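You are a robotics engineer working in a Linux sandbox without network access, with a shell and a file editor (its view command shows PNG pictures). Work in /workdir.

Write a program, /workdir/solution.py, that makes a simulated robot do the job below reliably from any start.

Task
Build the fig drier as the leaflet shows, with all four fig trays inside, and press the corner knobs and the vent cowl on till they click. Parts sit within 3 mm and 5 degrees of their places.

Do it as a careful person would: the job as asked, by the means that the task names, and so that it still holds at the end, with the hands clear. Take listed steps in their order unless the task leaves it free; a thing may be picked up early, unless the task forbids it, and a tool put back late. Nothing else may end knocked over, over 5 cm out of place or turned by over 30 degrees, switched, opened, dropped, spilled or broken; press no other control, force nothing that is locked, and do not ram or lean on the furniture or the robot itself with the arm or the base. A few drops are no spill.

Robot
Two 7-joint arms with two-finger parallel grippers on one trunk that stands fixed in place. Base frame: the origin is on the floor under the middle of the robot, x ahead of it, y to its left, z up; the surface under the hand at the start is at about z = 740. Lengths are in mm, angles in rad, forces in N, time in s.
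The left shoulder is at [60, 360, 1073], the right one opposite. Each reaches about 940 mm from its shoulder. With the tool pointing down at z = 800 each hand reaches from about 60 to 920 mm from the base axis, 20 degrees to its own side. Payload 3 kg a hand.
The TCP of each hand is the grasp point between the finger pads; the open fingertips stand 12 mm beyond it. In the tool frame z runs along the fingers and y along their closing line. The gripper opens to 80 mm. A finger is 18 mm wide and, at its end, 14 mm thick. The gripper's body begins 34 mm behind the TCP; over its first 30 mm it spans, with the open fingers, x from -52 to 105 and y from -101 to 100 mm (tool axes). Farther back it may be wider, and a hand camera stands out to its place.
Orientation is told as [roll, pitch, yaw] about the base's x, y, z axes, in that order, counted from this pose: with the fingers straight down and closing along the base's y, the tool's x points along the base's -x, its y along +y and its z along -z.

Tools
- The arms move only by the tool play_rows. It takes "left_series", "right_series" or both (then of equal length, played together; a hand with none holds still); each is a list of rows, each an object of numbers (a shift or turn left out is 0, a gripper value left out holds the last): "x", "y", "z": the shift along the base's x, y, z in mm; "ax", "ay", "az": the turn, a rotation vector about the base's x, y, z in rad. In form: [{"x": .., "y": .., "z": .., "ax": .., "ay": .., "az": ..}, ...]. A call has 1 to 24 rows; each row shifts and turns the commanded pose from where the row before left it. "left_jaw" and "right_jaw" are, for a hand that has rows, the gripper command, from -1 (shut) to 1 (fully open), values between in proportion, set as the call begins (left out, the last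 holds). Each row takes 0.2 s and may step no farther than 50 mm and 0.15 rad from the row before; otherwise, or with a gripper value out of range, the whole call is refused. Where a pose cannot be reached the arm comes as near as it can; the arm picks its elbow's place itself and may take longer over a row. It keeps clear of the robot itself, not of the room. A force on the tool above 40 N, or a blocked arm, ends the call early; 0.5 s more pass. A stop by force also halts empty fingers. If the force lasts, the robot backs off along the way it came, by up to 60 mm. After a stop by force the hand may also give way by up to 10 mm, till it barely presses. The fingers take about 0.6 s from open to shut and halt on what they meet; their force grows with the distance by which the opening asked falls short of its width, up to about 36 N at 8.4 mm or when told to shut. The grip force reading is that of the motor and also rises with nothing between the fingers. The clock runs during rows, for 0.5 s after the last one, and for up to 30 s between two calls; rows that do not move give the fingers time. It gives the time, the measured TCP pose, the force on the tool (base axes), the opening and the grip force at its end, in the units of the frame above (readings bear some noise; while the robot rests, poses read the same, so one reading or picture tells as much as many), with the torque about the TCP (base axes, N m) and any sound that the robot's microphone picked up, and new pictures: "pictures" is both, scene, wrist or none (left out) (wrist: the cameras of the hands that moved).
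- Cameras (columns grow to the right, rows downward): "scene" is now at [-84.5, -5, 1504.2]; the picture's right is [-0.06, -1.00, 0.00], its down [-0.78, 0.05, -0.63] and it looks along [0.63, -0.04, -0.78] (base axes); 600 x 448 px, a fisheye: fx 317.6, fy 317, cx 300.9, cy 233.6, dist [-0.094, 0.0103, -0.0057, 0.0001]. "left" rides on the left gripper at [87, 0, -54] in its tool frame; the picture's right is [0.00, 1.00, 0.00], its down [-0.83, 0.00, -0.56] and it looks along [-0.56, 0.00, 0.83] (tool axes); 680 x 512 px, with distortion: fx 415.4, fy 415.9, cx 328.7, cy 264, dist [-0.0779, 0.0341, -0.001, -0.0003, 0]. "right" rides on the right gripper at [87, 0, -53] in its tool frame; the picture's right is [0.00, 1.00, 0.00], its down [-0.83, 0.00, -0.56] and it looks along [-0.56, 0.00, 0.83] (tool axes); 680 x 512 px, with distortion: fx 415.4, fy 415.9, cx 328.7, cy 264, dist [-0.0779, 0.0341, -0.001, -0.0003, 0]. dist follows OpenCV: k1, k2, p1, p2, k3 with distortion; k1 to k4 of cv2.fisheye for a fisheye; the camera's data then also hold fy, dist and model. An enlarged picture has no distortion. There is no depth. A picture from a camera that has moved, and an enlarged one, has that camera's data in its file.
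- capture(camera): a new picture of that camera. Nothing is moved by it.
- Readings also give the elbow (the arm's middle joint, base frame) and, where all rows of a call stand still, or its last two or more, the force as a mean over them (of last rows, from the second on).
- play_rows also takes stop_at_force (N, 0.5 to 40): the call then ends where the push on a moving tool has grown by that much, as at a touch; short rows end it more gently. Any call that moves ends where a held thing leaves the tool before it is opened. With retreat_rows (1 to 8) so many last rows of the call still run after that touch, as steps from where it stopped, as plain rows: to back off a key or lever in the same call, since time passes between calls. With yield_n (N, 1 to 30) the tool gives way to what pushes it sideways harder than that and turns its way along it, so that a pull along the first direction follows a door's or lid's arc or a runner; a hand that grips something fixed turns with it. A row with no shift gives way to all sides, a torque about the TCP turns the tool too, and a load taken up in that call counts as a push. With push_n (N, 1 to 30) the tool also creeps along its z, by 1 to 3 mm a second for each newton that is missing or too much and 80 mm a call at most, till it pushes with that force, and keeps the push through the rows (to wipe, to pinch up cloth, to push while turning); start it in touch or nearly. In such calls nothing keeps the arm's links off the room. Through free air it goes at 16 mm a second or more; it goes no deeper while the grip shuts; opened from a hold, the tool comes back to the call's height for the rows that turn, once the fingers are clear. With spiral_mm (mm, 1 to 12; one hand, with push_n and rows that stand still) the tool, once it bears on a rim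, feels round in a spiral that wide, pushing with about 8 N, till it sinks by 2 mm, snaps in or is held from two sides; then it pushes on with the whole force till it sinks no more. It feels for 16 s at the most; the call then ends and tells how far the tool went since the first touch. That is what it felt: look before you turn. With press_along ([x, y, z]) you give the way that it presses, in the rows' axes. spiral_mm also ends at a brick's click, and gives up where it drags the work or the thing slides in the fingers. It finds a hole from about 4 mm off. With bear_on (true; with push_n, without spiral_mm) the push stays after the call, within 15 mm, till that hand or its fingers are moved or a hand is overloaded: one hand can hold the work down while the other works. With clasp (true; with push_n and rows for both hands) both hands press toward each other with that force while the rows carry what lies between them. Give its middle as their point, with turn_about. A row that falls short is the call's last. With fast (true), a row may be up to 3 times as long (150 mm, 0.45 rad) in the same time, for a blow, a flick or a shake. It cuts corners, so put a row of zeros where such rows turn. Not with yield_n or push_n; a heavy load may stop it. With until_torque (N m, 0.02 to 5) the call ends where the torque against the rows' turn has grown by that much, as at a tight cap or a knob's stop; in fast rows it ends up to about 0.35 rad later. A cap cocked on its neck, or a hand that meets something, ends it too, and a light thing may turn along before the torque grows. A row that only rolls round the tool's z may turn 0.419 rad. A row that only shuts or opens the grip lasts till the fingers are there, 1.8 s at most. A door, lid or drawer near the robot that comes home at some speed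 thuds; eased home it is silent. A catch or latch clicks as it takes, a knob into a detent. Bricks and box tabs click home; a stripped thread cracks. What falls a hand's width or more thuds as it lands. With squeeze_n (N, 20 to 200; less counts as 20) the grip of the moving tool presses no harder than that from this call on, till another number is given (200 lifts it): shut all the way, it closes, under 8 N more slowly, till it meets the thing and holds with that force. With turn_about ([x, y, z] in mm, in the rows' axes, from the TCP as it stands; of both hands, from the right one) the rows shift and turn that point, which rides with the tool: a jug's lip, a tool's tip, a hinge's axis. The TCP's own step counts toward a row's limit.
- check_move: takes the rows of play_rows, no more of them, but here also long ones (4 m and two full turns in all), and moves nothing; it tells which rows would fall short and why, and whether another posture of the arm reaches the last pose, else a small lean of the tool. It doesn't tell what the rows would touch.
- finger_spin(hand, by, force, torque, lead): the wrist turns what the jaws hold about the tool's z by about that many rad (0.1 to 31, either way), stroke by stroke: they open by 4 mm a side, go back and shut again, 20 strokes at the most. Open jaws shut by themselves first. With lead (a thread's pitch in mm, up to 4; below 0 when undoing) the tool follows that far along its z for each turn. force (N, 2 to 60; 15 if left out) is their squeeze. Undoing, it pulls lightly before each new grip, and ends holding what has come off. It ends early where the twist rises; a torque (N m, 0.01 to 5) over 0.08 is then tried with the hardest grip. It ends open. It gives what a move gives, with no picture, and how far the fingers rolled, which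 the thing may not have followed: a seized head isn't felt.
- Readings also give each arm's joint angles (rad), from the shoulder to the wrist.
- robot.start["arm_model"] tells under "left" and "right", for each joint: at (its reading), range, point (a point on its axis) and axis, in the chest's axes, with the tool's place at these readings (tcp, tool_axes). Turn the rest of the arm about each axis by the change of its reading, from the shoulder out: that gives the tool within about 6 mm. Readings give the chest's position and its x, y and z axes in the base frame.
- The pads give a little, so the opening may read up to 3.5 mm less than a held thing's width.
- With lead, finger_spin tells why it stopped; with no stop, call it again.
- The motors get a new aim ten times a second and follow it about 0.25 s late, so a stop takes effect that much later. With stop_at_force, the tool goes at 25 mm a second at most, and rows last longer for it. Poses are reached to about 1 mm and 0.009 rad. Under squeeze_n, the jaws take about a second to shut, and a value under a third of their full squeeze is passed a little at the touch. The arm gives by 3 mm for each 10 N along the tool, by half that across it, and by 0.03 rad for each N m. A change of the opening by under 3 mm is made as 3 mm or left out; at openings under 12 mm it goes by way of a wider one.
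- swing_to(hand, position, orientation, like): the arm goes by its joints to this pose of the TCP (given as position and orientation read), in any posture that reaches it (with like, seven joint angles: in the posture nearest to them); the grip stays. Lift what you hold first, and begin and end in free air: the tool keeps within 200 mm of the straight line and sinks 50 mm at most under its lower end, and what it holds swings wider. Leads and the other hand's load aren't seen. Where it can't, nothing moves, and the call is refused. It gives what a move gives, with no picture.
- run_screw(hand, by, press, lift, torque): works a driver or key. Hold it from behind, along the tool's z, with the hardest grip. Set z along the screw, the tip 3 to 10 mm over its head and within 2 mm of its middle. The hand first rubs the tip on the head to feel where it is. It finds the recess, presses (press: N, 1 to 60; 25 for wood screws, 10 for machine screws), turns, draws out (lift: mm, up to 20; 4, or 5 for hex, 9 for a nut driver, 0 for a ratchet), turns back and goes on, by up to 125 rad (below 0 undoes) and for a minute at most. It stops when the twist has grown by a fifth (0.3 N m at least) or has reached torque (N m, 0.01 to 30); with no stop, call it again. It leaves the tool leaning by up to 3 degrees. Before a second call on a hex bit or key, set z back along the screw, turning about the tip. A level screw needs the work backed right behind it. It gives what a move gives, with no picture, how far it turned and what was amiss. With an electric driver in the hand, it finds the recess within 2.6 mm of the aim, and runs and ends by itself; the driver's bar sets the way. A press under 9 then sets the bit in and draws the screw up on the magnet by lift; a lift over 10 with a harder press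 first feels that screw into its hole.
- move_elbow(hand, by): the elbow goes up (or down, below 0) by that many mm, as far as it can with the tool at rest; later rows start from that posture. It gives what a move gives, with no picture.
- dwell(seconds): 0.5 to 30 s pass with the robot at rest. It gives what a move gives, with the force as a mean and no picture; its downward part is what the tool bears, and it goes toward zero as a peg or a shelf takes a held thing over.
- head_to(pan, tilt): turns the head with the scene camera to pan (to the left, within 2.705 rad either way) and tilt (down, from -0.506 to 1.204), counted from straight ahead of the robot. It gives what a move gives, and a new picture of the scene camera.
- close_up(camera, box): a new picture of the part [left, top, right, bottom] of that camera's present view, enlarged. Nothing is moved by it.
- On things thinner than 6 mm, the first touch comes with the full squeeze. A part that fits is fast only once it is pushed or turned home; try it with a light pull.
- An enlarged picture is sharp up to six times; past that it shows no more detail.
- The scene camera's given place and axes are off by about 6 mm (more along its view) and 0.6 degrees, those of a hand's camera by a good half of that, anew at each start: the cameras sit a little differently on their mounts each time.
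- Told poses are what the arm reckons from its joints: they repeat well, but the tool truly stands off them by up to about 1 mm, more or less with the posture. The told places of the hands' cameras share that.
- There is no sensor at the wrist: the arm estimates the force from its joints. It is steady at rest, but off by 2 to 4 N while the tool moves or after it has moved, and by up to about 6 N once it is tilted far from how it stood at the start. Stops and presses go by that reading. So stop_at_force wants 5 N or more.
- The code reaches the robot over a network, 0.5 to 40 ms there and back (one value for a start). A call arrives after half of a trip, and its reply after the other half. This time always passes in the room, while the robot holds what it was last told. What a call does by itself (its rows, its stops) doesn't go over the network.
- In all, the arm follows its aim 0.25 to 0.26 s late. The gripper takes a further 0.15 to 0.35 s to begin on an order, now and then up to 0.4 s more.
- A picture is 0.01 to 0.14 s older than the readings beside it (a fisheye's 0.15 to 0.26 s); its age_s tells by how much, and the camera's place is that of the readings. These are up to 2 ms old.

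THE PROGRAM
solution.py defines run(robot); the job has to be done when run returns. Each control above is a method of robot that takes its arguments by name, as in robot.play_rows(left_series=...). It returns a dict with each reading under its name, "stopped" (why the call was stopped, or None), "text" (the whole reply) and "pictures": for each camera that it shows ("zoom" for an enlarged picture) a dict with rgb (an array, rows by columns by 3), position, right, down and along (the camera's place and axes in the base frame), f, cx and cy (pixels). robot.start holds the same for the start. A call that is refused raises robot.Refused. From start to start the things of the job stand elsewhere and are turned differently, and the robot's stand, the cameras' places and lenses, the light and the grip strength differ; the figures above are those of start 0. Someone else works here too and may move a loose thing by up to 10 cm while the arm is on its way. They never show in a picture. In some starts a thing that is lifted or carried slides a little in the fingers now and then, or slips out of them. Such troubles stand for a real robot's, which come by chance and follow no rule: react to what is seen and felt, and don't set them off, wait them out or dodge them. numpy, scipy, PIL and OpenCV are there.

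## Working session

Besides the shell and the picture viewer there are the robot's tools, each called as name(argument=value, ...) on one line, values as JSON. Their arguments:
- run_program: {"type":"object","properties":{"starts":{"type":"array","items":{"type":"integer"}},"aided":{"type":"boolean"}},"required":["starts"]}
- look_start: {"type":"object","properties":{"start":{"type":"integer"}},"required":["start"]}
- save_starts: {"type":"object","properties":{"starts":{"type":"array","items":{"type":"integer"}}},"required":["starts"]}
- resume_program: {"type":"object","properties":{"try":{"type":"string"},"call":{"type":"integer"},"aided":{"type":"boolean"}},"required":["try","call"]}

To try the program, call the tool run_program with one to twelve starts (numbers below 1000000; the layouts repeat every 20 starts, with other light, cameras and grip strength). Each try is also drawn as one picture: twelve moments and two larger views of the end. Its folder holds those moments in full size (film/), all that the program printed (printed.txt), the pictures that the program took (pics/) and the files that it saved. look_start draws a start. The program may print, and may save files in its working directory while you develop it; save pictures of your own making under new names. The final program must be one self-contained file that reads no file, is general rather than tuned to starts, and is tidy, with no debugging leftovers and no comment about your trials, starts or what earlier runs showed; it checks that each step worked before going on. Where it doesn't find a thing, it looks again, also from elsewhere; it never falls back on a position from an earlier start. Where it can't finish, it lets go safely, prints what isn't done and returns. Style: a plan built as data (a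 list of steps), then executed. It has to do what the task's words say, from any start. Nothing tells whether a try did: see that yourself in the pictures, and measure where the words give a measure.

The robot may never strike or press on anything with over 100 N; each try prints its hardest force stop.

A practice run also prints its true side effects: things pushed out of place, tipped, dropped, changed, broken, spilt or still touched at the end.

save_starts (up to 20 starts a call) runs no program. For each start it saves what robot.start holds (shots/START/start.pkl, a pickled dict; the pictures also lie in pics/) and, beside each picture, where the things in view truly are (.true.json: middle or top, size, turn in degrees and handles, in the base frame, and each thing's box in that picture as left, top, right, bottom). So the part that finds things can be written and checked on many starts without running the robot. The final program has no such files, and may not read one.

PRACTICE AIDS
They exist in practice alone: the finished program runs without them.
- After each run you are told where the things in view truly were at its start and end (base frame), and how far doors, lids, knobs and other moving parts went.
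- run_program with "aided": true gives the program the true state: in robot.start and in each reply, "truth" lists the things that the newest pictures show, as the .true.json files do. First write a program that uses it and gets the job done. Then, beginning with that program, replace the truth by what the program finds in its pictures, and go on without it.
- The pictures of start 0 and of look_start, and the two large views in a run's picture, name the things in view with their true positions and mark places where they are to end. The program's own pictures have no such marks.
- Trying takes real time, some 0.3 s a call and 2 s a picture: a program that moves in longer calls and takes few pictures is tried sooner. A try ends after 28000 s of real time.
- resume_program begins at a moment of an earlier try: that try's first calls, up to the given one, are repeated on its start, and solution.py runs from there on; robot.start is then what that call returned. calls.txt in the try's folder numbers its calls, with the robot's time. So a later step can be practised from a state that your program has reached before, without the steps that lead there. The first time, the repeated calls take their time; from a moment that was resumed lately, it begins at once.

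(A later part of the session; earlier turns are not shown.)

```bash
cd /workdir && cat src/60_arm.py src/70_bench.py
```

```text
# ---------------------------------------------------------------- an arm with its hand and camera

HAND_TO_WRIST, WRIST_OFFSET, ARM_LENGTH = 210.0, 88.0, 719.0
ROLL_MIDDLE, ROLL_RANGE, MOST_TILT = 0.785, 2.65, 1.2
LEAST_TURN = 0.006  # the arm follows neither smaller turns nor shifts of less than a whole millimetre
MOST_ROWS = 24
PLAIN_POSTURE = [0.0, 0.0, 0.0, 2.3, 0.0, 1.0]


class Setback(Exception):
    """Something did not work out; the step may be tried again."""


def row_of(step):
    return dict(zip(("x", "y", "z", "ax", "ay", "az"), map(float, step)))


def rows_through(poses):
    return [row_of([*(after - before)[:3, 3], *step_of(after @ inverse(before))[3:]])
            for before, after in zip(poses, poses[1:])]


class Arm:
    def __init__(self, robot, name, side):
        self.robot, self.name, self.side = robot, name, side
        self.shoulder = np.array([60.0, 360.0 * side, 1073.0])
        self.rest = at(330, 620 * side, 1050)
        self.read(robot.start)
        self.lens = View(robot.start["pictures"][name])
        self.mount = inverse(self.pose) @ self.lens.told
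        self.mount_error = self.posture_error = IDENTITY
        self.load = self.grip = self.lie = None  # the held part, the grip on it and its pose in the hand
        self.tries = 0                           # at seating it from that grip
        self.mate = None
        self.clicked = False

    def read(self, reply):
        self.reply = reply
        self.pose = at(*reply[self.name + "_position"])
        self.pose[:3, :3] = Rotation.from_euler("xyz", reply[self.name + "_orientation"]).as_matrix()
        self.opening = reply[self.name + "_width"]
        self.force = np.array(reply[self.name + "_wrist_force"])

    # What the arm can reach

    def wrist(self, pose):
        flange = moved(pose, (0, 0, HAND_TO_WRIST))
        outward = flange - self.shoulder
        return flange - WRIST_OFFSET * unit(outward - pose[:3, 2] * (outward @ pose[:3, 2]))

    def forearm_gap(self, pose, points):
        """How far the nearest of the points is from the forearm, which bulges to the left at the wrist."""
        wrist = self.wrist(pose)
        along = unit(self.shoulder - wrist)
        gaps = []
        for aside, length, radius in ((0, 380, 58), (78, 60, 52)):
            offsets = points - wrist - aside * unit(np.cross(along, pose[:3, 2]))
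            gaps.append(np.linalg.norm(offsets - np.clip(offsets @ along, 0, length)[:, None] * along, axis=1) - radius)
        return float(np.min(gaps, initial=np.inf))

    def slack(self, pose):
        """How much farther the arm could stretch."""
        return ARM_LENGTH - float(np.linalg.norm(self.wrist(pose) - self.shoulder))

    def easy_yaw(self, pose):
        """The yaw at which the last joint is in the middle of its range."""
        x, y = pose[:2, 3] - self.shoulder[:2]
        return math.atan2(y, x) - self.side * ROLL_MIDDLE

    def roll(self, pose):
        return wrapped(yaw_of(pose) - self.easy_yaw(pose))

    def strain(self, pose):
        """How awkward a pose is: best the hand is upright, faces away from the shoulder and has reach to spare."""
        return 8 * abs(self.roll(pose) - self.side * ROLL_MIDDLE) + 60 * tilt_of(pose) - min(self.slack(pose), 25)

    def reaches(self, pose, spare=6.0):
        tilt, (x, y) = tilt_of(pose), unit(pose[:2, 3] - self.shoulder[:2])
        most_roll = ROLL_RANGE - 0.15 * tilt - 0.5 * abs(x * pose[1, 2] - y * pose[0, 2])
        return tilt < MOST_TILT and abs(self.roll(pose)) < most_roll and self.slack(pose) > spare

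    def within_reach(self, pose):
        for _ in range(3):
            pose = at(*(max(0.0, 3.0 - self.slack(pose)) * unit(self.shoulder[:2] - pose[:2, 3]))) @ pose
        return pose

    # Moving

    def way(self, start, goal, stride, turn=0.14):
        """Evenly spaced poses after start up to goal, turning the way that the last joint allows."""
        ends = []
        for pose in (start, goal):
            yaw = self.easy_yaw(pose) + self.roll(pose)
            ends.append(np.r_[step_of(pose @ at(yaw=-yaw)), yaw])
        change = ends[1] - ends[0]
        count = math.ceil(max(np.linalg.norm(change[:3]) / stride, (np.linalg.norm(change[3:6]) + abs(change[6])) / turn, 1))
        return [self.within_reach(motion(step) @ at(yaw=step[6])) for step in np.linspace(*ends, count + 1)[1:]]

    def play(self, rows, **options):
        """Plays the rows; returns why they were stopped, if they were."""
        self.posture_error = IDENTITY
        for first in range(0, len(rows), MOST_ROWS):
            self.read(self.robot.play_rows(**{self.name + "_series": rows[first:first + MOST_ROWS]}, **options))
            self.clicked |= any(sound in str(self.reply.get("heard")) for sound in ("snap", "click"))
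            for arm in (self, self.mate):
                arm.check_load(self.reply)
            if self.reply["stopped"]:
                return self.reply["stopped"]
        return None

    def check_load(self, reply):
        if self.load and (reply[self.name + "_width"] < min(self.grip.width - 4, 15)
                          or f"({self.name} hand): the held thing left" in str(reply["stopped"])):
            self.read(reply)
            self.load.lost = True
            raise Setback(f"the {self.let_go().kind.name} slipped out of the fingers")

    def move(self, *goals, start=None, stride=40.0, **options):
        """Goes through the goals, or, given a start, makes the steps that would lead from there through them."""
        poses = [self.pose if start is None else start]
        for goal in goals:
            poses += self.way(poses[-1], goal, stride)
        return self.play(rows_through(poses), **options)

    def go(self, *goals, stride=40.0):
        """A move through free air."""
        stopped = self.move(*goals, stride=stride)
        if stopped:
            raise Setback(f"the {self.name} arm was {stopped}")

    def lift(self, height, stride=10.0):
        self.go(raised(self.pose, height), stride=stride)

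    def feel(self, shift, force=7.0, stride=3.0):
        """A slow shift that ends at a touch; returns whether it did."""
        return bool(self.move(at(*shift) @ self.pose, stride=stride, stop_at_force=force))

    def press(self, force):
        """Presses down step by step, up to this force or a click; returns by how much the aim was lowered."""
        self.clicked, rest, travel = False, self.force[2], 0.0
        while not self.clicked and self.force[2] - rest < force and travel < 1.5 * force:
            travel += 3.0
            if self.play([{"z": -1.0}] * 3):
                break
        return travel

    def settle(self, goal, point=(0.0, 0.0, 0.0)):
        """Goes to the goal and corrects the pose until a point of the hand is where the goal has it."""
        self.go(goal, stride=20.0)
        for may_turn in (True, True, False, False):
            turn = step_of(goal @ inverse(self.pose))[3:]
            turn *= may_turn * (np.abs(turn) > LEAST_TURN)
            lever = moved(motion([0, 0, 0, *turn]), self.pose[:3, :3] @ point)
            shift = np.round(0.85 * (moved(goal, point) - self.pose[:3, 3] - lever))
            if not (turn.any() or shift.any()):
                return
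            self.play([row_of([*shift, *turn])])

    def raise_elbow(self):
        """Brings an elbow that has sunk to one side back up, so that the forearm comes down from above."""
        sideways = unit(np.cross(UP, self.wrist(self.pose) - self.shoulder))
        if abs((self.reply[self.name + "_elbow"] - self.shoulder) @ sideways) > 120:
            self.read(self.robot.move_elbow(hand=self.name, by=200))

    def untwist(self):
        """Swings the arm, far from everything, back into its plain posture if its upper arm has twisted."""
        joints = list(self.reply[self.name + "_joint angles"])
        if abs(joints[2]) > 0.8:
            try:
                self.read(self.robot.swing_to(hand=self.name, position=self.reply[self.name + "_position"],
                                              orientation=self.reply[self.name + "_orientation"],
                                              like=PLAIN_POSTURE + joints[6:]))
            except self.robot.Refused:
                self.raise_elbow()

    def set_jaws(self, opening):
        if abs(opening - self.opening) > 2:
            self.play([{"x": 0.0}] * 2, **{self.name + "_jaw": opening / 40.0 - 1.0})

    def grasp(self, part, grip):
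        """Shuts the fingers on a part; returns whether they have it."""
        self.set_jaws(0)
        if abs(self.opening - grip.width) < (4 if grip.rough is None else 10):
            self.load, self.grip, self.lie, self.tries = part, grip, inverse(grip.pose), 0
            part.holder, part.doubts = None, 0
            return True
        self.set_jaws(grip.opening)
        return False

    def held(self):
        """The pose of the part in the hand."""
        return self.pose @ self.lie

    def let_go(self):
        part, self.load = self.load, None
        part.pose = self.held()
        self.set_jaws(self.grip.opening)
        return part

    def body(self):
        return hand_shape(round(self.opening))

    # Looking

    def looking_at(self, point, distance, yaw, pitch=0.0):
        """The hand's pose that has a point before its camera, well below the fingers in the picture."""
        turned = at(yaw=yaw) @ pitched(pitch)
        return at(*(point - moved(turned @ self.mount, distance * np.array([0.0, -0.17, 0.985])))) @ turned

    def look(self, points):
        """An enlarged picture of these points."""
        error = self.mount_error @ self.posture_error
        self.lens.pose = self.pose @ self.mount @ error
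        picture = self.robot.close_up(camera=self.name, box=self.lens.box_around(points))["pictures"]["zoom"]
        return View(picture, error, [(Shape(meshes=self.body().boxes[:6]), self.pose), (self.mate.body(), self.mate.pose)])


# ---------------------------------------------------------------- the table and what is on it

TABLE_Z = 740.0
AREA = np.array([[505.0, -720.0], [940.0, 720.0]])  # where parts may lie; behind it stands the leaflet
EMPTY_HEIGHT, LOAD_HEIGHT, BERTH = 220.0, 45.0, 25.0  # over the table, and from what stands on it


def around(pose, radius, height=0.0):
    return moved(upright(pose), circle(radius, 0.0, 12) + circle(radius, height, 12))


def surroundings(shape, pose, margin):
    """The corners of a box that holds the shape with a margin."""
    return moved(pose, list(itertools.product(*(shape.bounds + [[-margin], [margin]]).T)))


class Bench:
    """Knows where the parts are and moves the hands among them."""

    def __init__(self, robot):
        self.robot = robot
        self.arms = self.right, self.left = Arm(robot, "right", -1), Arm(robot, "left", 1)
        self.right.mate, self.left.mate = self.left, self.right
        self.parts = []
        self.table_z = TABLE_Z
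        self.building = False

    def all_of(self, kind):
        return [part for part in self.parts if part.kind is kind]

    @property
    def base(self):
        return self.all_of(BASES)[0]

    def standing(self, *but):
        return [part for part in self.parts if part not in (*but, self.left.load, self.right.load)]

    def nearer_arm(self, part):
        return max(self.arms, key=lambda arm: arm.slack(part.pose))

    def is_on_table(self, part):
        return part.kind.marks and abs(part.pose[2, 3] - self.table_z) < 4 and tilt_of(part.pose) < 0.06

    def assembly(self, holder):
        """The base or the rack with all that sits in it. Trays lie too loosely to be measured by."""
        members = [(part.kind.shape, part.seat) for part in self.parts if part.holder is holder]
        return Shape.joined([(holder.kind.shape, IDENTITY)] + [member for member in members if member[0] is not TRAY],
                            [member for member in members if member[0] is TRAY])

    def put_at(self, holder, pose):
        holder.pose = pose
        for part in self.parts:
            if part.holder is holder:
                part.note(pose @ part.seat)

    def obstacles(self, *but):
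        return np.vstack([np.zeros((0, 3))] + [part.points() for part in self.standing(*but)])

    def is_clear(self, arm, pose, opening, points, margin=3.0):
        """Whether the hand can come down to just before a pose, and from there along its fingers into it."""
        hand = hand_shape(opening)
        if hand.lowest(pose) < self.table_z:
            return False
        points = points[np.abs(points - pose[:3, 3]).max(1) < 450]
        return not (arm.forearm_gap(pose, points) < margin + 2 or hand.escape(backed(pose, 35), UP, points, margin)
                    or hand.escape(backed(pose, margin - 0.5), pose[:3, 2], points, margin))

    def can_go(self, *moves):
        """Whether the joints allow some (arm, pose), one after the other; if a hand leans much, the robot is asked."""
        if all(tilt_of(goal) < 0.55 for _, goal in moves):
            return True
        poses = {arm: [arm.pose] for arm in self.arms}
        for arm, goal in moves:
            way = arm.way(arm.pose, backed(goal, 80), 300.0, 0.8) + [goal]
            poses[arm] += way
            poses[arm.mate] += poses[arm.mate][-1:] * len(way)
        return "fall short" not in self.robot.check_move(**{arm.name + "_series": rows_through(poses[arm])
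                                                            for arm in self.arms})["text"]

    def headroom(self, bodies, height):
        """How far some (shape, pose) have to rise to be this high over the table and over all that stands on it."""
        points = self.obstacles()
        points = points[points[:, 2] > self.table_z + height - BERTH]
        return max(max(self.table_z + height - shape.lowest(pose), shape.escape(pose, UP, points, BERTH))
                   for shape, pose in bodies)

    def overhead(self, arm, pose):
        """The pose straight above this one in which the hand, and its load, keep clear of everything."""
        load = [(arm.load.kind.shape, pose @ arm.lie)] if arm.load else []
        return raised(pose, self.headroom([(arm.body(), pose), *load], LOAD_HEIGHT if load else EMPTY_HEIGHT))

    def cross(self, arm, goal):
        """Up, across and down to the goal. A load is carried no higher than it has to be."""
        level = min(arm.pose[2, 3], goal[2, 3])
        poses = [raised(pose, level - pose[2, 3]) for pose in (arm.pose, *arm.way(arm.pose, goal, 38.0))]
        heights = ndimage.maximum_filter1d([self.overhead(arm, pose)[2, 3] for pose in poses], 3)
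        if arm.load:
            heights[[0, -1]] = np.maximum(heights[[0, -1]], (arm.pose[2, 3], goal[2, 3]))
        else:
            heights = np.maximum(heights, np.linspace(arm.pose[2, 3], goal[2, 3], len(poses)))
        heights = np.minimum(np.maximum.accumulate(heights), np.maximum.accumulate(heights[::-1])[::-1])
        arm.go(*(raised(pose, height - level) for pose, height in zip(poses, heights)))
        arm.raise_elbow()
        if arm.pose[2, 3] > goal[2, 3] + 2:
            arm.go(goal)

    def post(self, arm):
        """The pose from which an idle hand watches the drier."""
        return arm.looking_at(moved(self.base.pose, (0, 0, 150)), 520, -1.0 * arm.side, -0.45)

    def withdraw(self, arm, place):
        if misfit_of(arm.pose, place)[0] > 40:
            self.cross(arm, place)
            arm.untwist()

    def travel(self, arm, goal):
        """Goes to the goal, the other hand having withdrawn."""
        mate = arm.mate
        watches = self.building and mate.side * (self.post(mate)[1, 3] - goal[1, 3]) > 120
        self.withdraw(mate, self.post(mate) if watches else mate.rest)
        if apart(arm.pose, goal) < 30 and misfit_of(arm.pose, goal)[1] < 0.15:
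            arm.go(goal)
        else:
            self.cross(arm, goal)

    def park(self):
        for arm in sorted(self.arms, key=lambda arm: -arm.side * arm.pose[1, 3]):
            self.withdraw(arm, arm.rest)
```

```bash
cd /workdir && cat src/72_scout.py
```

```text
# ---------------------------------------------------------------- looking

# How far off a pose may be, along and about its own axes.
ON_A_PLANE = (6.0, 6.0, 0.7, 0.002, 0.002, 0.06)
IN_THE_RACK = (3.0, 3.0, 1.0, 0.005, 0.02, 0.02)
ON_RUNNERS = (1.0, 3.0, 0.3, 0.003, 0.003, 0.01)
LOOSELY_SEATED = (3.0, 3.0, 3.0, 0.02, 0.02, 0.02)
MOVED = (60.0, 60.0, 0.7, 0.002, 0.002, 0.2)
ANYHOW = (8.0, 8.0, 8.0, 0.12, 0.12, 0.12)
DRIER_PLAY = (3.0, 3.0, 0.7, 0.003, 0.003, 0.02)
BETWEEN_THE_ARMS = (1.2, 1.2, 1.2, 0.002, 0.002, 0.003)
MOST_SEARCHES = 3


class Scout(Bench):
    """Finds the parts and measures them."""

    def __init__(self, robot):
        super().__init__(robot)
        self.head_error = IDENTITY

    # Looking over the table

    def head_views(self):
        self.park()
        lens = View(self.robot.head_to(pan=0.0, tilt=0.8)["pictures"]["scene"], self.head_error)
        boxes = [lens.box_around(around(at(AREA[:, 0].mean(), y, self.table_z), 230, 60)) for y in (440, 0, -440)]
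        return [View(self.robot.close_up(camera="scene", box=box)["pictures"]["zoom"], self.head_error)
                for box in boxes]

    @staticmethod
    def is_taken(kind, pose, others):
        """Whether a part of this kind could not stand there for the others."""
        core = moved(pose, circle(0.2 * kind.spacing, 0.0))
        return any(other.kind.shape.gap(moved(inverse(other.pose), core)) < 0 for other in others)

    def candidates(self, views, kind, low, high, others, blockers=()):
        """The places at which the views show a part of this kind on the table, the likeliest first."""
        shape, found = FULL_RACK if kind is RACKS else kind.shape, []
        for guess, alike in search(views, kind, np.maximum(low, AREA[0]), np.minimum(high, AREA[1]), self.table_z):
            if not self.is_taken(kind, guess, others):
                starts = [(0, shift, 0, 0, 0, 0) for shift in (-20, -10, 0, 10, 20)] if kind is RACKS else (None,)
                pose, agreement = fit(views, shape, guess, ON_A_PLANE, blockers, starts=starts)
                if agreement > kind.least_agreement:
                    found.append((upright(pose), alike * agreement))
        return [pose for pose, merit in sorted(found, key=lambda entry: -entry[1]) if merit > kind.least_merit]

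    def enter(self, views, kinds):
        """Notes the parts in the views that are still missing; a small one only if a close look bears it out."""
        for kind in kinds:
            missing = len(self.all_of(kind)) < kind.count
            for pose in self.candidates(views, kind, *AREA, self.parts) if missing else ():
                if len(self.all_of(kind)) < kind.count and not self.is_taken(kind, pose, self.parts):
                    if kind is BASES and pose[1, 1] < pose[0, 1]:
                        pose = pose @ at(yaw=math.pi)  # its front is the opening that faces the left arm
                    self.parts.append(part := Part(kind, pose))
                    if kind.round and not self.visit(self.nearer_arm(part), part):
                        self.parts.remove(part)
                    if kind is RACKS:
                        self.parts += [Part(FRAMES, pose @ seat, part, seat) for seat in FRAMES_IN_RACK]
                        self.parts += [Part(SCREENS, pose @ seat, part, seat) for seat in SCREENS_IN_RACK]

    def survey(self, views, needed):
        """Finds the parts in the head's views, and with the hands' cameras those needed that do not show there."""
        self.enter(views, needed)
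        for arm, y, yaw in ((self.right, -440, 0), (self.right, -200, 0), (self.right, -560, 0.8),
                            (self.left, 0, -0.5), (self.left, 230, 0), (self.left, 480, 0)):
            for x in (700, 500):
                if any(len(self.all_of(kind)) < kind.count for kind in needed):
                    self.travel(arm, at(x, y, 1040, yaw))
                    self.enter([arm.look(around(at(x + 100, y, self.table_z), 400))], needed)
        for kind in needed:
            if not self.all_of(kind):
                raise Setback(f"no {kind.name} was found")
            self.parts += [Part(kind, self.all_of(kind)[0].pose, lost=True) for _ in range(kind.count - len(self.all_of(kind)))]

    def free_area(self, views):
        """The corners of the piece of the table on which things can be set down."""
        pose, agreement = fit(views, TABLE, at(AREA[0, 0] + 5, 0, self.table_z), (10, 100, 0.7, 0.002, 0.002, 0.003),
                              starts=[(0, y, 0, 0, 0, 0) for y in range(-160, 161, 10)])
        corners = moved(pose, [(8, 635, 0), (8, -635, 0)]) if agreement > 1.4 * CLEAR_SIGHT else np.zeros((0, 3))
        points = np.vstack([self.obstacles(), corners])[:, :2]
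        return np.array([points.min(0), np.minimum(points.max(0), AREA[1])])

    # Looking at one part

    def blockers(self, part, pose):
        return [(other.kind.shape, other.pose) for other in self.standing(part)
                if apart(other.pose, pose) < 420 and not other.lost and other.holder is not part]

    def sight(self, arm, part):
        """Measures a part at its last place; returns whether it is still there."""
        kind = part.kind
        spread = ON_A_PLANE if self.is_on_table(part) else IN_THE_RACK if part.holder else LOOSELY_SEATED
        view = arm.look(surroundings(kind.shape, part.pose, 15))
        pose, agreement = fit([view], kind.shape, part.pose, spread, self.blockers(part, part.pose))
        least = CLEAR_SIGHT * (0.6 if part.stray and not self.is_on_table(part) else 1.0)
        shift = np.linalg.norm(moved(pose, kind.middle) - moved(part.pose, kind.middle))
        there = agreement > least and shift < (20 if part.stray and agreement > 1.5 * CLEAR_SIGHT else 7)
        if there:
            part.note(pose)
        return there

    def visit(self, arm, part, yaw=0.0):
        """Looks for a part from high up, where it is seen even if it has been moved; returns whether it was."""
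        kind, spot = part.kind, part.pose[:2, 3]
        if part.holder:
            self.overlook(arm, part.holder, yaw)
            return True
        self.travel(arm, self.overhead(arm, at(*part.pose[:3, 3], yaw) @ at(x=-60)))
        view = arm.look(around(part.pose, np.linalg.norm(kind.shape.bounds[1, :2]) + 120, kind.top[2]))
        others = [other for other in self.standing(part) if apart(other.pose, part.pose) > kind.spacing / 2]
        blockers = self.blockers(part, part.pose)
        poses = self.candidates([view], kind, spot - 125, spot + 125, others, blockers)
        if kind is COWLS:  # from above it may have just the table's colour
            pose, agreement = scan([view], kind.shape, part.pose, MOVED, blockers, count=40000)
            poses = [upright(pose)] if agreement > 1.2 * CLEAR_SIGHT else poses
        if poses:
            part.note(poses[0] if kind.count == 1 else min(poses, key=lambda pose: apart(pose, part.pose)))
        part.lost = not poses
        return bool(poses)

    def overlook(self, arm, holder, yaw=0.0):
        self.travel(arm, self.overhead(arm, arm.looking_at(moved(holder.pose, 90 * UP), 400, yaw)))
        self.locate(arm, holder)

    def locate(self, arm, holder):
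        """Measures the rack or the drier as a whole, even if it has been moved, from elsewhere if need be."""
        shape, guess, mate = self.assembly(holder), upright(holder.pose, self.table_z), arm.mate
        blockers = self.blockers(holder, guess) + ([(mate.load.kind.shape, mate.held())] if mate.load else [])
        for yaw in (None, 1.0, 1.5):
            if yaw:
                self.cross(arm, self.overhead(arm, arm.looking_at(moved(guess, 90 * UP), 520, -yaw * arm.side, -0.3)))
            views = [arm.look(surroundings(shape, guess, 90))]
            guesses = RACKS.spun(guess) if holder.kind is RACKS else [guess]
            guesses += [scan(views, shape, guess, spread, blockers, 40000)[0] for spread in (np.divide(MOVED, 2), MOVED)]
            pose, agreement = best_of(*(method(views, shape, upright(pose, self.table_z), ON_A_PLANE, blockers)
                                        for pose in guesses for method in (fit, scan)))
            if agreement > CLEAR_SIGHT * (1.0 if apart(pose, guess) < 20 else 1.25) \
                    and views[0].inside(views[0].pixels(moved(pose, shape.bounds.mean(0))), 60):
                return self.put_at(holder, pose)
        raise Setback(f"the {holder.kind.name} is not where it was")

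    def sight_load(self, arm, *watchers):
        """Measures how the part lies in the hand; with a watcher's help, even if it has swung."""
        shape, guess = arm.load.kind.shape, arm.held()
        views = [camera.look(surroundings(shape, guess, 25)) for camera in (arm, *watchers)]
        step, traces = adjust([(view, shape, ()) for view in views],
                              lambda step: [arm.pose @ motion(step) @ arm.lie] * len(views), arm.load.kind.play)
        pose, agreement = best_of((arm.pose @ motion(step) @ arm.lie, agreement_of(traces)),
                                  *(scan(views, shape, guess, ANYHOW, count=20000) for _ in watchers))
        if agreement > 0.7 * CLEAR_SIGHT:
            arm.lie = inverse(arm.pose) @ pose

    def measure(self, arm, part):
        """Measures the drier and a part at it together, with both hands' cameras; returns the part's pose on the base."""
        watcher, kind, shape = arm.mate, part.kind, self.assembly(self.base)
        held, on_base = part is arm.load, inverse(self.base.pose) @ part.pose
        play = kind.play if held else ON_RUNNERS if kind is TRAYS else LOOSELY_SEATED
        guess, lie = (arm.held(), arm.lie) if held else (part.pose, IDENTITY)
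        near = arm.look(surroundings(kind.shape, guess, 30))
        far = watcher.look(np.vstack([surroundings(shape, self.base.pose, 0), surroundings(kind.shape, guess, 0)]))

        def bearer(drier):
            return arm.pose if held else drier @ on_base

        def place(unknowns):
            base = upright(self.base.pose, self.table_z)
            drier, skew = base @ motion(unknowns[:6]), base @ motion(unknowns[12:]) @ inverse(base)
            pose = bearer(drier) @ motion(unknowns[6:12]) @ lie
            return drier, pose, skew @ drier, skew @ pose

        def attempt(start):
            drier, pose = place(start)[:2]
            sights = [(view, *seen) for view in (near, far)
                      for seen in ((shape, [(kind.shape, pose)]), (kind.shape, [(shape, drier)]))]
            unknowns, traces = adjust(sights, place, (*DRIER_PLAY, *play, *BETWEEN_THE_ARMS), start=start)
            drier, pose = place(unknowns)[:2]
            buried = shape.share_of(moved(inverse(drier) @ pose, kind.shape.points))
            return agreement_of(traces[1::2]) - buried, agreement_of(traces[::2]), unknowns

        seen, drier_seen, unknowns = attempt(np.zeros(18))
        if drier_seen < 1.25 * CLEAR_SIGHT:
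            self.locate(watcher, self.base)
            seen, drier_seen, unknowns = attempt(np.zeros(18))
        for spread in (np.divide(ANYHOW, 2), ANYHOW):
            if seen < (1.5 if held else 1.2) * kind.clear_sight:
                drier = place(unknowns)[0]
                slid = scan([near, far], kind.shape, bearer(drier) @ lie, spread, [(shape, drier)])[0]
                other = attempt(np.r_[unknowns[:6], step_of(inverse(bearer(drier)) @ slid @ inverse(lie)), unknowns[12:]])
                if other[0] > seen + (0.04 if held else 0.1):
                    seen, drier_seen, unknowns = other
        if seen < kind.clear_sight or drier_seen < 0.7 * CLEAR_SIGHT:
            part.lost = not held
            raise Setback(f"the {kind.name} is not seen at the drier")
        drier, pose, skewed, _ = place(unknowns)
        watcher.posture_error = inverse(far.told @ watcher.mount_error) @ drier @ inverse(skewed) @ far.pose
        self.put_at(self.base, drier)
        part.pose = pose
        if held:
            arm.lie = inverse(arm.pose) @ pose
        return inverse(drier) @ pose

    # Looking for a part that is lost

    def views_around(self, point, radius):
        """Pictures of what lies about a point, from all the sides that the hands can get to."""
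        views, yaws = [], [2.8, 1.9, 0.95, 0.0, -0.95, -1.9, -2.8]
        for yaw in yaws if self.right.pose[1, 3] > -self.left.pose[1, 3] else yaws[::-1]:
            poses = {arm: self.overhead(arm, arm.looking_at(point, 380, yaw, -0.2)) for arm in self.arms}
            arm = max(self.arms, key=lambda arm: arm.reaches(poses[arm], -30) * (arm.slack(poses[arm]) + 30))
            if arm.reaches(poses[arm], -30):
                arm.set_jaws(80)
                self.travel(arm, poses[arm])
                views.append(arm.look(ball(radius, 0.0) + point))
        return views

    def may_lie(self, part, pose):
        """Whether a pose is neither in the table, nor at the leaflet, nor that of another such part."""
        middle = moved(pose, part.kind.middle)
        return middle[2] > self.table_z and middle[0] < AREA[1, 0] + 10 \
            and all(np.linalg.norm(middle - moved(other.pose, part.kind.middle)) > 12
                    for other in self.standing(part) if other.kind is part.kind and not other.lost)

    def inspect(self, part, guess):
        """Looks closely at a place; returns whether the part lies there, about as guessed or turned over."""
        kind, before = part.kind, part.pose
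        views = self.views_around(moved(guess, kind.middle), np.linalg.norm(kind.shape.bounds[1] - kind.middle) + 25)
        blockers = self.blockers(part, guess)

        def rated(pose, agreement):
            sunk = max(0.0, self.table_z - kind.shape.lowest(pose) - 1.5)
            buried = sum((SLOTTED_RACK if shape is RACK else shape).share_of(moved(inverse(place) @ pose, kind.shape.points))
                         for shape, place in blockers)
            return pose, agreement - 0.02 * sunk - buried

        pose, agreement = rated(*fit(views, kind.shape, guess, LOOSELY_SEATED, blockers))
        for _ in range(2):
            pose, agreement = best_of((pose, agreement), *(rated(*scan(views, kind.shape, start, ANYHOW, blockers))
                                                           for start in kind.flipped(pose)))
        if agreement < CLEAR_SIGHT * (1.0 if kind.round or part.searches < 2 else 0.85) or not self.may_lie(part, pose):
            return False
        if kind is SCREENS:  # it is alike either way up, and topples over the edge that it lands on
            pose = min(pose, pose @ at(z=SCREEN_HEIGHT) @ rolled(math.pi),
                       key=lambda pose: apart(pose, before) + pose[2, 3])
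        part.note(pose)
        part.holder, part.lost, part.stray, part.doubts, part.searches = None, False, True, 0, 0
        return True

    def recover(self, part):
        """Finds a lost part: in the seat that it was at, near its last place or else anywhere on the table."""
        for pose in (self.base.pose @ seat for seat in SEATS[part.kind]):
            if misfit_of(part.pose, pose)[0] < 20 and not part.searches and self.inspect(part, pose):
                return self.park()
        last = moved(part.pose, part.kind.middle)[:2]
        elsewhere = [np.array([AREA[:, 0].mean(), y]) for y in (-520, -180, 180, 520)]
        spots = [last, *sorted(elsewhere, key=lambda spot: np.linalg.norm(spot - last))]
        part.searches += 1
        for spot in spots if part.searches <= MOST_SEARCHES else ():
            views = self.views_around(np.r_[spot, self.table_z + 50], 260)
            low, high = np.maximum(spot - 260, AREA[0] - 60), np.minimum(spot + 260, AREA[1] + 60)
            hunt = Hunt(views, self.blockers(part, at(*spot)), part.kind,
                        np.r_[low, self.table_z - CELL], np.r_[high, self.table_z + 310])
            if any(self.may_lie(part, guess) and self.inspect(part, guess) for guess in hunt.guesses(3 * part.searches)):
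                return self.park()
        raise Setback(f"a {part.kind.name} is nowhere to be seen")

    def find(self, kind):
        """The parts of a kind that wait to be built in, after looking for all that is lost."""
        for part in self.standing():
            if part.lost:
                self.recover(part)
        return [part for part in self.standing() if part.kind is kind and part.holder is not self.base]

    # Finding how the cameras truly sit

    def calibrate_hand(self, arm, part):
        """Finds how the hand's camera truly sits, from one part seen from several sides."""
        shape, guess, seen = part.kind.shape, part.pose, []
        for yaw, pitch in ((0, 0), (-1.2, 0), (0, 0.4), (1.57, 0), (2.3, 0.2), (3.0, 0)):
            arm.go(arm.looking_at(guess[:3, 3], 305, -arm.side * yaw, pitch))
            view = arm.look(moved(guess, 1.3 * shape.points))
            pose, _ = fit([view], shape, guess, (10, 10, 3, 0.001, 0.001, 0.03), reaches=(12, 8, 6, 4, 3, 2),
                          starts=[(x, y, 0, 0, 0, 0) for x in (-9, 0, 9) for y in (-9, 0, 9)])
            pose, agreement = fit([view], shape, pose, (5, 5, 5, 0.02, 0.02, 0.02), reaches=(2, *FINE))
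            if agreement < part.kind.least_agreement:
                raise Setback(f"the {part.kind.name} was lost from sight")
            seen.append((view.told, inverse(view.pose) @ pose))

        def misfit(unknowns):
            back = inverse(guess @ at(*unknowns[6:]))
            errors = [step_of(back @ told @ motion(unknowns[:6]) @ local) for told, local in seen]
            return np.r_[(errors / np.array([0.3, 0.3, 0.4, 0.002, 0.002, 0.002])).ravel(),
                         unknowns[:3] / 3, unknowns[3:6] / 0.005]

        result = least_squares(misfit, np.zeros(10), x_scale=[1, 1, 1, 0.01, 0.01, 0.01, 1, 1, 1, 0.01], loss="soft_l1")
        if np.abs(result.fun.reshape(-1, 6)[:, :3]).max() > 8:
            raise Setback(f"the views of the {part.kind.name} do not agree")
        arm.mount_error = motion(result.x[:6])
        part.pose = guess @ at(*result.x[6:])

    def calibrate_head(self, views, known):
        """Finds how the head's camera truly sits, from parts that the hands have measured."""
        pairs = []
        for part in known:
            spot = part.pose[:2, 3]
            for pose in self.candidates(views, part.kind, spot - 40, spot + 40, [])[:1]:
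                turn = yaw_of(part.pose) - yaw_of(pose)
                corners = [(x, y, 10) for x, y in both(70, 60)]
                pairs.append((moved(pose @ at(yaw=turn - wrapped(turn, math.pi)), corners), moved(part.pose, corners)))
        if not pairs:
            raise Setback("the head's camera does not show what the hands saw")
        seen, true = (np.vstack(points) for points in zip(*pairs))
        view = views[1]
        told = view.told

        def rays(camera, points):
            local = moved(inverse(camera), points)
            return local / np.linalg.norm(local, axis=1, keepdims=True)

        def misfit(step):
            camera = told @ motion(step)
            return np.r_[1000 * (rays(camera, true) - rays(view.pose, seen)).ravel(), step[:3] / 6, step[3:] / 0.01]

        step = least_squares(misfit, np.zeros(6), x_scale=[1, 1, 1, 0.001, 0.001, 0.001]).x
        self.head_error = motion(step)
        return [View(view.picture, self.head_error) for view in views]
```

```bash
cd /workdir && cat src/75_handler.py src/90_plan.py
```

```text
# ---------------------------------------------------------------- taking, passing and putting down


@dataclass(eq=False)
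class Hold:
    """A way for an arm to take a part where it lies."""
    arm: Arm
    part: Part
    pose: np.ndarray  # the part's, spun to suit the grip
    grip: Grip

    @cached_property
    def hand(self):
        return self.pose @ self.grip.pose


@lru_cache(maxsize=None)
def landing(kind, grip):
    """A part's pose as it meets the table: upright, or a round one as nearly so as the hand's body allows."""
    if grip.rough is not None:
        return grip.rough
    for lean in sorted(0.08 * np.arange(-40, 41), key=abs) if kind.round else ():
        pose = raised(pitched(lean), -kind.shape.lowest(pitched(lean)))
        if hand_shape(grip.opening).lowest(pose @ grip.pose) > 1.0:
            return pose
    return IDENTITY


class Handler(Scout):
    """Moves the parts about."""

    def __init__(self, robot):
        super().__init__(robot)
        self.misses = []  # hand poses in which the fingers did not get their part
        self.known_area = AREA

    @staticmethod
    def holds(arm, part, place, grips):
        """The ways in which an arm reaches a part that lies in this place."""
        found = (Hold(arm, part, pose, grip) for pose in part.kind.spun(place) for grip in grips)
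        return [hold for hold in found if arm.reaches(hold.hand)]

    def drop_under(self, part, hand):
        """How far the fingertips are from the nearest thing that could bear a part when they press on it."""
        tip = moved(hand, (0, 0, -FINGERTIP))
        return np.linalg.norm(self.obstacles(part) - tip, axis=1).min(initial=tip[2] - self.table_z)

    def cost(self, hold):
        missed = sum((misfit_of(hold.hand, pose) < (10, 0.5)).all() for pose in self.misses)
        behind = moved(hold.hand, [(0, 101, 34), (0, -101, 34), (-105, 0, 36)])[:, 0].max() - AREA[1, 0]
        unsteady = self.drop_under(hold.part, hold.hand) if hold.grip.pinch else 0.0
        return hold.arm.strain(hold.hand) + hold.grip.cost + 150 * missed + 5 * (max(behind, 0.0) + unsteady)

    def rough_holds(self, arm, part):
        """Ways to get hold of a round part just to move it, however it lies and however tight its place."""
        points, middle = part.points(), moved(part.pose, part.kind.middle)
        foot, outward = points[:, 2].min(), arm.easy_yaw(part.pose) + arm.side * ROLL_MIDDLE
        attitudes = [at(yaw=outward) @ pitched(-lean) @ rolled(sway) @ at(yaw=yaw - outward)
                     for lean in (0.0, 0.1, 0.15, 0.2, 0.25, 0.3) for sway in (0.0, 0.2, -0.2) for yaw in turns(36)]
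        attitudes += [at(yaw=yaw) @ pitched(lean) for lean in (0.5, -0.5, 0.65, -0.65, 0.8, -0.8) for yaw in turns(36)]
        for attitude, aside in itertools.product(attitudes, (0, 4, -4, 7, -7)):
            hand = at(*middle) @ attitude @ at(x=aside)
            width = np.ptp(points @ hand[:3, 1])
            opening = round(width) + 10
            rise = max(3.0 + abs(aside), foot + 2 - hand_shape(opening).lowest(hand))
            if rise < FINGERTIP - 1 and arm.reaches(hand := backed(hand, rise), 3):
                grip = Grip(inverse(part.pose) @ hand, width, opening, cost=10 * (width + rise) + 200 * tilt_of(hand),
                            rough=at(*-part.pose[:2, 3], -foot) @ part.pose)
                yield Hold(arm, part, part.pose, grip)

    def all_holds(self, part):
        holds = [hold for arm in self.arms for hold in self.holds(arm, part, part.pose, part.kind.grips)]
        holds += [hold for arm in self.arms if part.kind.round for hold in self.rough_holds(arm, part)]
        return sorted(holds, key=self.cost)

    def is_clear_hold(self, hold, points, margin):
        return all(self.is_clear(hold.arm, hold.hand, opening, points, margin)
                   for opening in (hold.grip.opening, round(hold.grip.width)))

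    def is_open(self, hold, margin=3.0):
        return self.is_clear_hold(hold, self.obstacles(hold.part), margin) and self.can_go((hold.arm, hold.hand))

    def open_holds(self, holds):
        """The first few holds that are open, those ahead that leave the hand room to spare."""
        for margin in (3.0, 1.0):
            found = list(itertools.islice((hold for hold in holds if self.is_open(hold, margin)), 8))
            if found:
                break
        return sorted(found, key=lambda hold: not self.is_open(hold, 7.0))

    def close_on(self, arm, part, grip):
        """From just before a part, looks at it once more, goes in and shuts the fingers on it."""
        if part is not arm.mate.load and not self.sight(arm, part):
            trouble = f"the {part.kind.name} is not where it was"
        else:
            goal = part.pose @ grip.pose
            arm.settle(backed(goal, 26))
            beyond = grip.pinch and (6 if self.drop_under(part, goal) < 12 else 2)
            touched = arm.feel(-goal[:3, 2] * (26 + beyond), 8, stride=2 if grip.pinch else 4)
            trouble = f"the fingers met something beside the {part.kind.name}"
            if not touched or (inverse(goal) @ arm.pose)[2, 3] < 2 + grip.pinch:
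                if touched and grip.pinch:
                    arm.go(backed(arm.pose, -1.5))
                if arm.grasp(part, grip):
                    return
                trouble = f"the fingers missed the {part.kind.name}"
            self.misses.append(goal)
        arm.go(backed(arm.pose, 45), stride=15)
        part.doubts += 1
        part.lost = part is not arm.mate.load and (part.stray or part.doubts > 1)
        raise Setback(trouble)

    def pick(self, hold):
        """Picks a part up unless it turns out to have been moved; returns whether it did."""
        arm, part = hold.arm, hold.part
        part.pose = hold.pose
        if part.holder or self.is_on_table(part) and not part.stray:
            arm.set_jaws(80)
            if not self.visit(arm, part, yaw_of(hold.hand)) or (misfit_of(part.pose, hold.pose) > (12, 0.15)).any():
                return False
        arm.set_jaws(hold.grip.opening)
        self.travel(arm, backed(part.pose @ hold.grip.pose, 35))
        self.close_on(arm, part, hold.grip)
        if part.kind is TRAYS and self.building:
            on_base = moved(inverse(self.base.pose), part.points())
            if BASE.gap(on_base) < -10 and on_base[:, 1].mean() > 30:  # it sticks out of the drier
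                arm.go(at(*self.base.pose[:3, :3] @ (0, 110 - on_base[:, 1].min(), 3)) @ arm.pose, stride=8)
        arm.lift(30)
        return True

    def pick_leaning_screen(self, part):
        """Picks up a screen whose top has fallen against that of the one in the rack; returns whether it lies so.

        Both are lifted a little and let down: the other sinks back into its slot and leaves this one the higher.
        """
        arm, grip = self.right, SCREENS.grips[0]
        for other in self.all_of(SCREENS):
            foot, top = moved(inverse(other.pose) @ part.pose, [0 * UP, SCREENS.top])
            if other.holder and other.holder.kind is RACKS and np.linalg.norm(top - SCREENS.top) < 25:
                across = np.sign(foot[0]) * other.pose[:3, 0]
                beside = min(SCREENS.spun(other.pose @ at(y=top[1])), key=lambda pose: arm.strain(pose @ grip.pose))
                hand = beside @ grip.pose
                arm.set_jaws(44)
                self.travel(arm, at(*(top[0] * np.sign(foot[0]) - 4) * across + 35 * UP) @ hand)
                arm.feel((0, 0, -35), 8, stride=4)
                arm.set_jaws(0)
                arm.go(at(*4 * across + 14 * UP) @ hand, stride=3)
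                arm.set_jaws(26)
                arm.go(at(*8 * across + 18 * UP) @ hand, stride=3)
                part.lost = not arm.grasp(part, grip)
                arm.lift(30)
                return True
        return False

    def put_down(self, arm, pose):
        self.travel(arm, raised(pose, 25) @ inverse(arm.lie))
        self.sight_load(arm)
        arm.settle(raised(pose, 20) @ inverse(arm.lie))
        arm.feel((0, 0, -22), 6, stride=2)
        part = arm.let_go()
        part.lost, part.stray = tilt_of(pose) > 0.1, False
        part.pose = part.pose if part.lost else upright(part.pose, pose[2, 3])
        arm.go(backed(arm.pose, 35), stride=10)

    def free_spots(self, part, keep_off):
        """Places on the table for a part, the nearest first, that keep clear of these poses of the base."""
        kind, (low, high) = part.kind, self.known_area
        others, points = self.standing(part), self.obstacles(part)
        spots = [at(x, y, self.table_z, yaw) for x in np.arange(low[0], high[0], 15) for y in np.arange(low[1], high[1], 15)
                 for yaw in ((0.0,) if kind.round else (0.0, QUARTER))]
        room = kind.room + 10
        if kind.round and tilt_of(part.pose) > 0.1:  # it may roll, and the hand may have to take it from any side
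            low, room = low + (40, 0), 125
        for spot in sorted(spots, key=lambda spot: apart(spot, part.pose)):
            outline = moved(spot, kind.shape.points[::3])
            if ((outline[:, :2] > low) & (outline[:, :2] < high)).all() \
                    and all(BASE.gap(moved(inverse(pose), outline)) > room for pose in keep_off) \
                    and not self.is_taken(kind, spot, others) \
                    and kind.shape.gap(moved(inverse(spot), points)) > (35 if kind.round else 15):
                yield spot

    def landing_at(self, spot, arm, part, grip):
        """A pose at the spot in which the arm can set down a part that it holds by this grip, if there is one."""
        poses = [pose @ landing(part.kind, grip) for pose in part.kind.spun(spot)]
        for pose in sorted(poses, key=lambda pose: arm.strain(pose @ grip.pose)):
            if arm.reaches(pose @ grip.pose, 15) and self.is_open(Hold(arm, part, pose, grip)):
                return pose
        return None

    def shift(self, part, spots):
        """Sets a part down, as upright as can be, at the first of the spots to which an arm can carry it."""
        holds = self.open_holds(sorted(self.all_holds(part), key=lambda hold: tilt_of(landing(part.kind, hold.grip))
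                                       + 4 * (hold.grip.rough is not None)))
        for spot, hold in ((spot, hold) for spot in (spots if holds else ()) for hold in holds):
            pose = self.landing_at(spot, hold.arm, part, hold.grip)
            if pose is not None:
                if self.pick(hold):
                    self.put_down(hold.arm, pose)
                return True
        return False

    def put_back(self, arm):
        """Sets down what the hand holds: in its place in the rack, or on the table."""
        part = arm.load
        if part.kind.marks:
            poses = (self.landing_at(spot, arm, part, arm.grip) for spot in self.free_spots(part, [self.base.pose]))
        else:
            poses = (pose for pose in part.kind.spun(self.all_of(RACKS)[0].pose @ part.seat)
                     if arm.reaches(pose @ arm.grip.pose, 0))
        flat = at(*arm.held()[:2, 3], self.table_z) @ at(*-arm.held()[:3, 3]) @ arm.held()
        flat = raised(flat, self.headroom([(part.kind.shape, flat)], BERTH) - BERTH)
        self.put_down(arm, next((pose for pose in poses if pose is not None), flat))

    def meetings(self, giver, kind, held, grip):
        """Poses in the air, the best first, in which a part that is held so can be taken by the other hand."""
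        hand, ups = hand_shape(80), [held[:3, 2], grip.pose[:3, 2]][::giver.side]
        if abs(ups[0] @ ups[1]) > 0.5 or hand.escape(grip.pose, grip.pose[:3, 2], moved(held, hand.skin), 20):
            return []
        turn = Rotation.align_vectors([(0, 1, 1), (0, -1, 1)], ups)[0].as_rotvec()
        found = []
        for y, yaw in itertools.product((0, 130, -130, 260, -260), (0, 0.35, -0.35)):
            pose = at(620, y, self.table_z + 200, yaw) @ motion([0, 0, 0, *turn]) @ at(*-kind.middle)
            hands = ((giver, held), (giver.mate, grip.pose))
            if all(arm.reaches(pose @ place, 40) for arm, place in hands):
                pose = raised(pose, -200)
                rise = self.headroom([(kind.shape, pose)] + [(hand, pose @ place) for _, place in hands], LOAD_HEIGHT)
                found.append((rise + sum(arm.strain(pose @ place) for arm, place in hands), raised(pose, rise + 15)))
        return [pose for _, pose in sorted(found, key=lambda entry: entry[0])]

    def hand_over(self, giver, grip, pose):
        """Passes the held part to the other hand, which takes it by this grip."""
        taker, part = giver.mate, giver.load
        self.withdraw(taker, taker.rest)
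        self.cross(giver, pose @ inverse(giver.lie))
        taker.set_jaws(80)
        beside = [giver.held() @ grip.pose @ at(0, y, 110) for y in (90, -90)]  # so as not to see it edge on
        self.cross(taker, min(beside, key=lambda pose: pose[:3, 3] @ (giver.pose[:3, 2] + (1, 0, 0))))
        self.sight_load(giver, taker)
        part.pose, part.stray = giver.held(), True
        taker.go(*(backed(part.pose @ grip.pose, distance) for distance in (110, 35)), stride=20)
        taker.set_jaws(grip.opening)
        self.close_on(taker, part, grip)
        giver.let_go()
        giver.go(backed(giver.pose, 110), stride=15)
        self.withdraw(giver, giver.rest)
        self.sight_load(taker)


# ---------------------------------------------------------------- the plan

TRIES = 10
CLEAR_AWAY = ("take the hands clear", Builder.finish)
PLAN = [
    ("find the parts", Builder.look_round),
    ("calibrate the right hand's camera", Builder.calibrate, "right", ROOFS),
    ("calibrate the left hand's camera", Builder.calibrate, "left", TRAYS),
    ("take stock of the parts", Builder.take_stock),
    ("clear a place to build at", Builder.clear_site),
    ("peg the nearer side frame into the base", Builder.build_in, FRAMES, NEAR_SEAT, Builder.stand_in),
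    ("draw the base within reach", Builder.site_base, NEAR_SEAT),
    ("peg the other side frame into the base", Builder.build_in, FRAMES, FAR_SEAT, Builder.stand_in),
    ("bring out the parts that the drier would hide", Builder.gather),
    ("slide the back screen down", Builder.build_in, SCREENS, BACK_SEAT, Builder.stand_in),
    *((f"slide fig tray {number} in", Builder.build_in, TRAYS, seat, Builder.slide_in)
      for number, seat in enumerate(TRAY_SEATS, 1)),
    ("slide the front screen down", Builder.build_in, SCREENS, FRONT_SEAT, Builder.stand_in),
    ("set the roof on the pegs", Builder.build_in, ROOFS, ROOF_SEAT, Builder.stand_in),
    *((f"press corner knob {number} on till it clicks", Builder.build_in, KNOBS, seat, Builder.set_on)
      for number, seat in enumerate(KNOB_SEATS, 1)),
    ("press the vent cowl on till it clicks", Builder.build_in, COWLS, COWL_SEAT, Builder.set_on),
    CLEAR_AWAY,
]


def carry_out(builder, name, action, *arguments):
    """Tries a step a few times; returns whether it was done."""
    for _ in range(TRIES):
        try:
            action(builder, *arguments)
            return True
        except (Setback, builder.robot.Refused) as trouble:
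            print(f"{name}: {trouble}")
    return False


def run(robot):
    builder = Builder(robot)
    for number, step in enumerate(PLAN):
        if not carry_out(builder, *step):
            carry_out(builder, *CLEAR_AWAY)
            print("Not done: " + "; ".join(name for name, *_ in PLAN[number:]))
            return
    print("The fig drier is built.")
```

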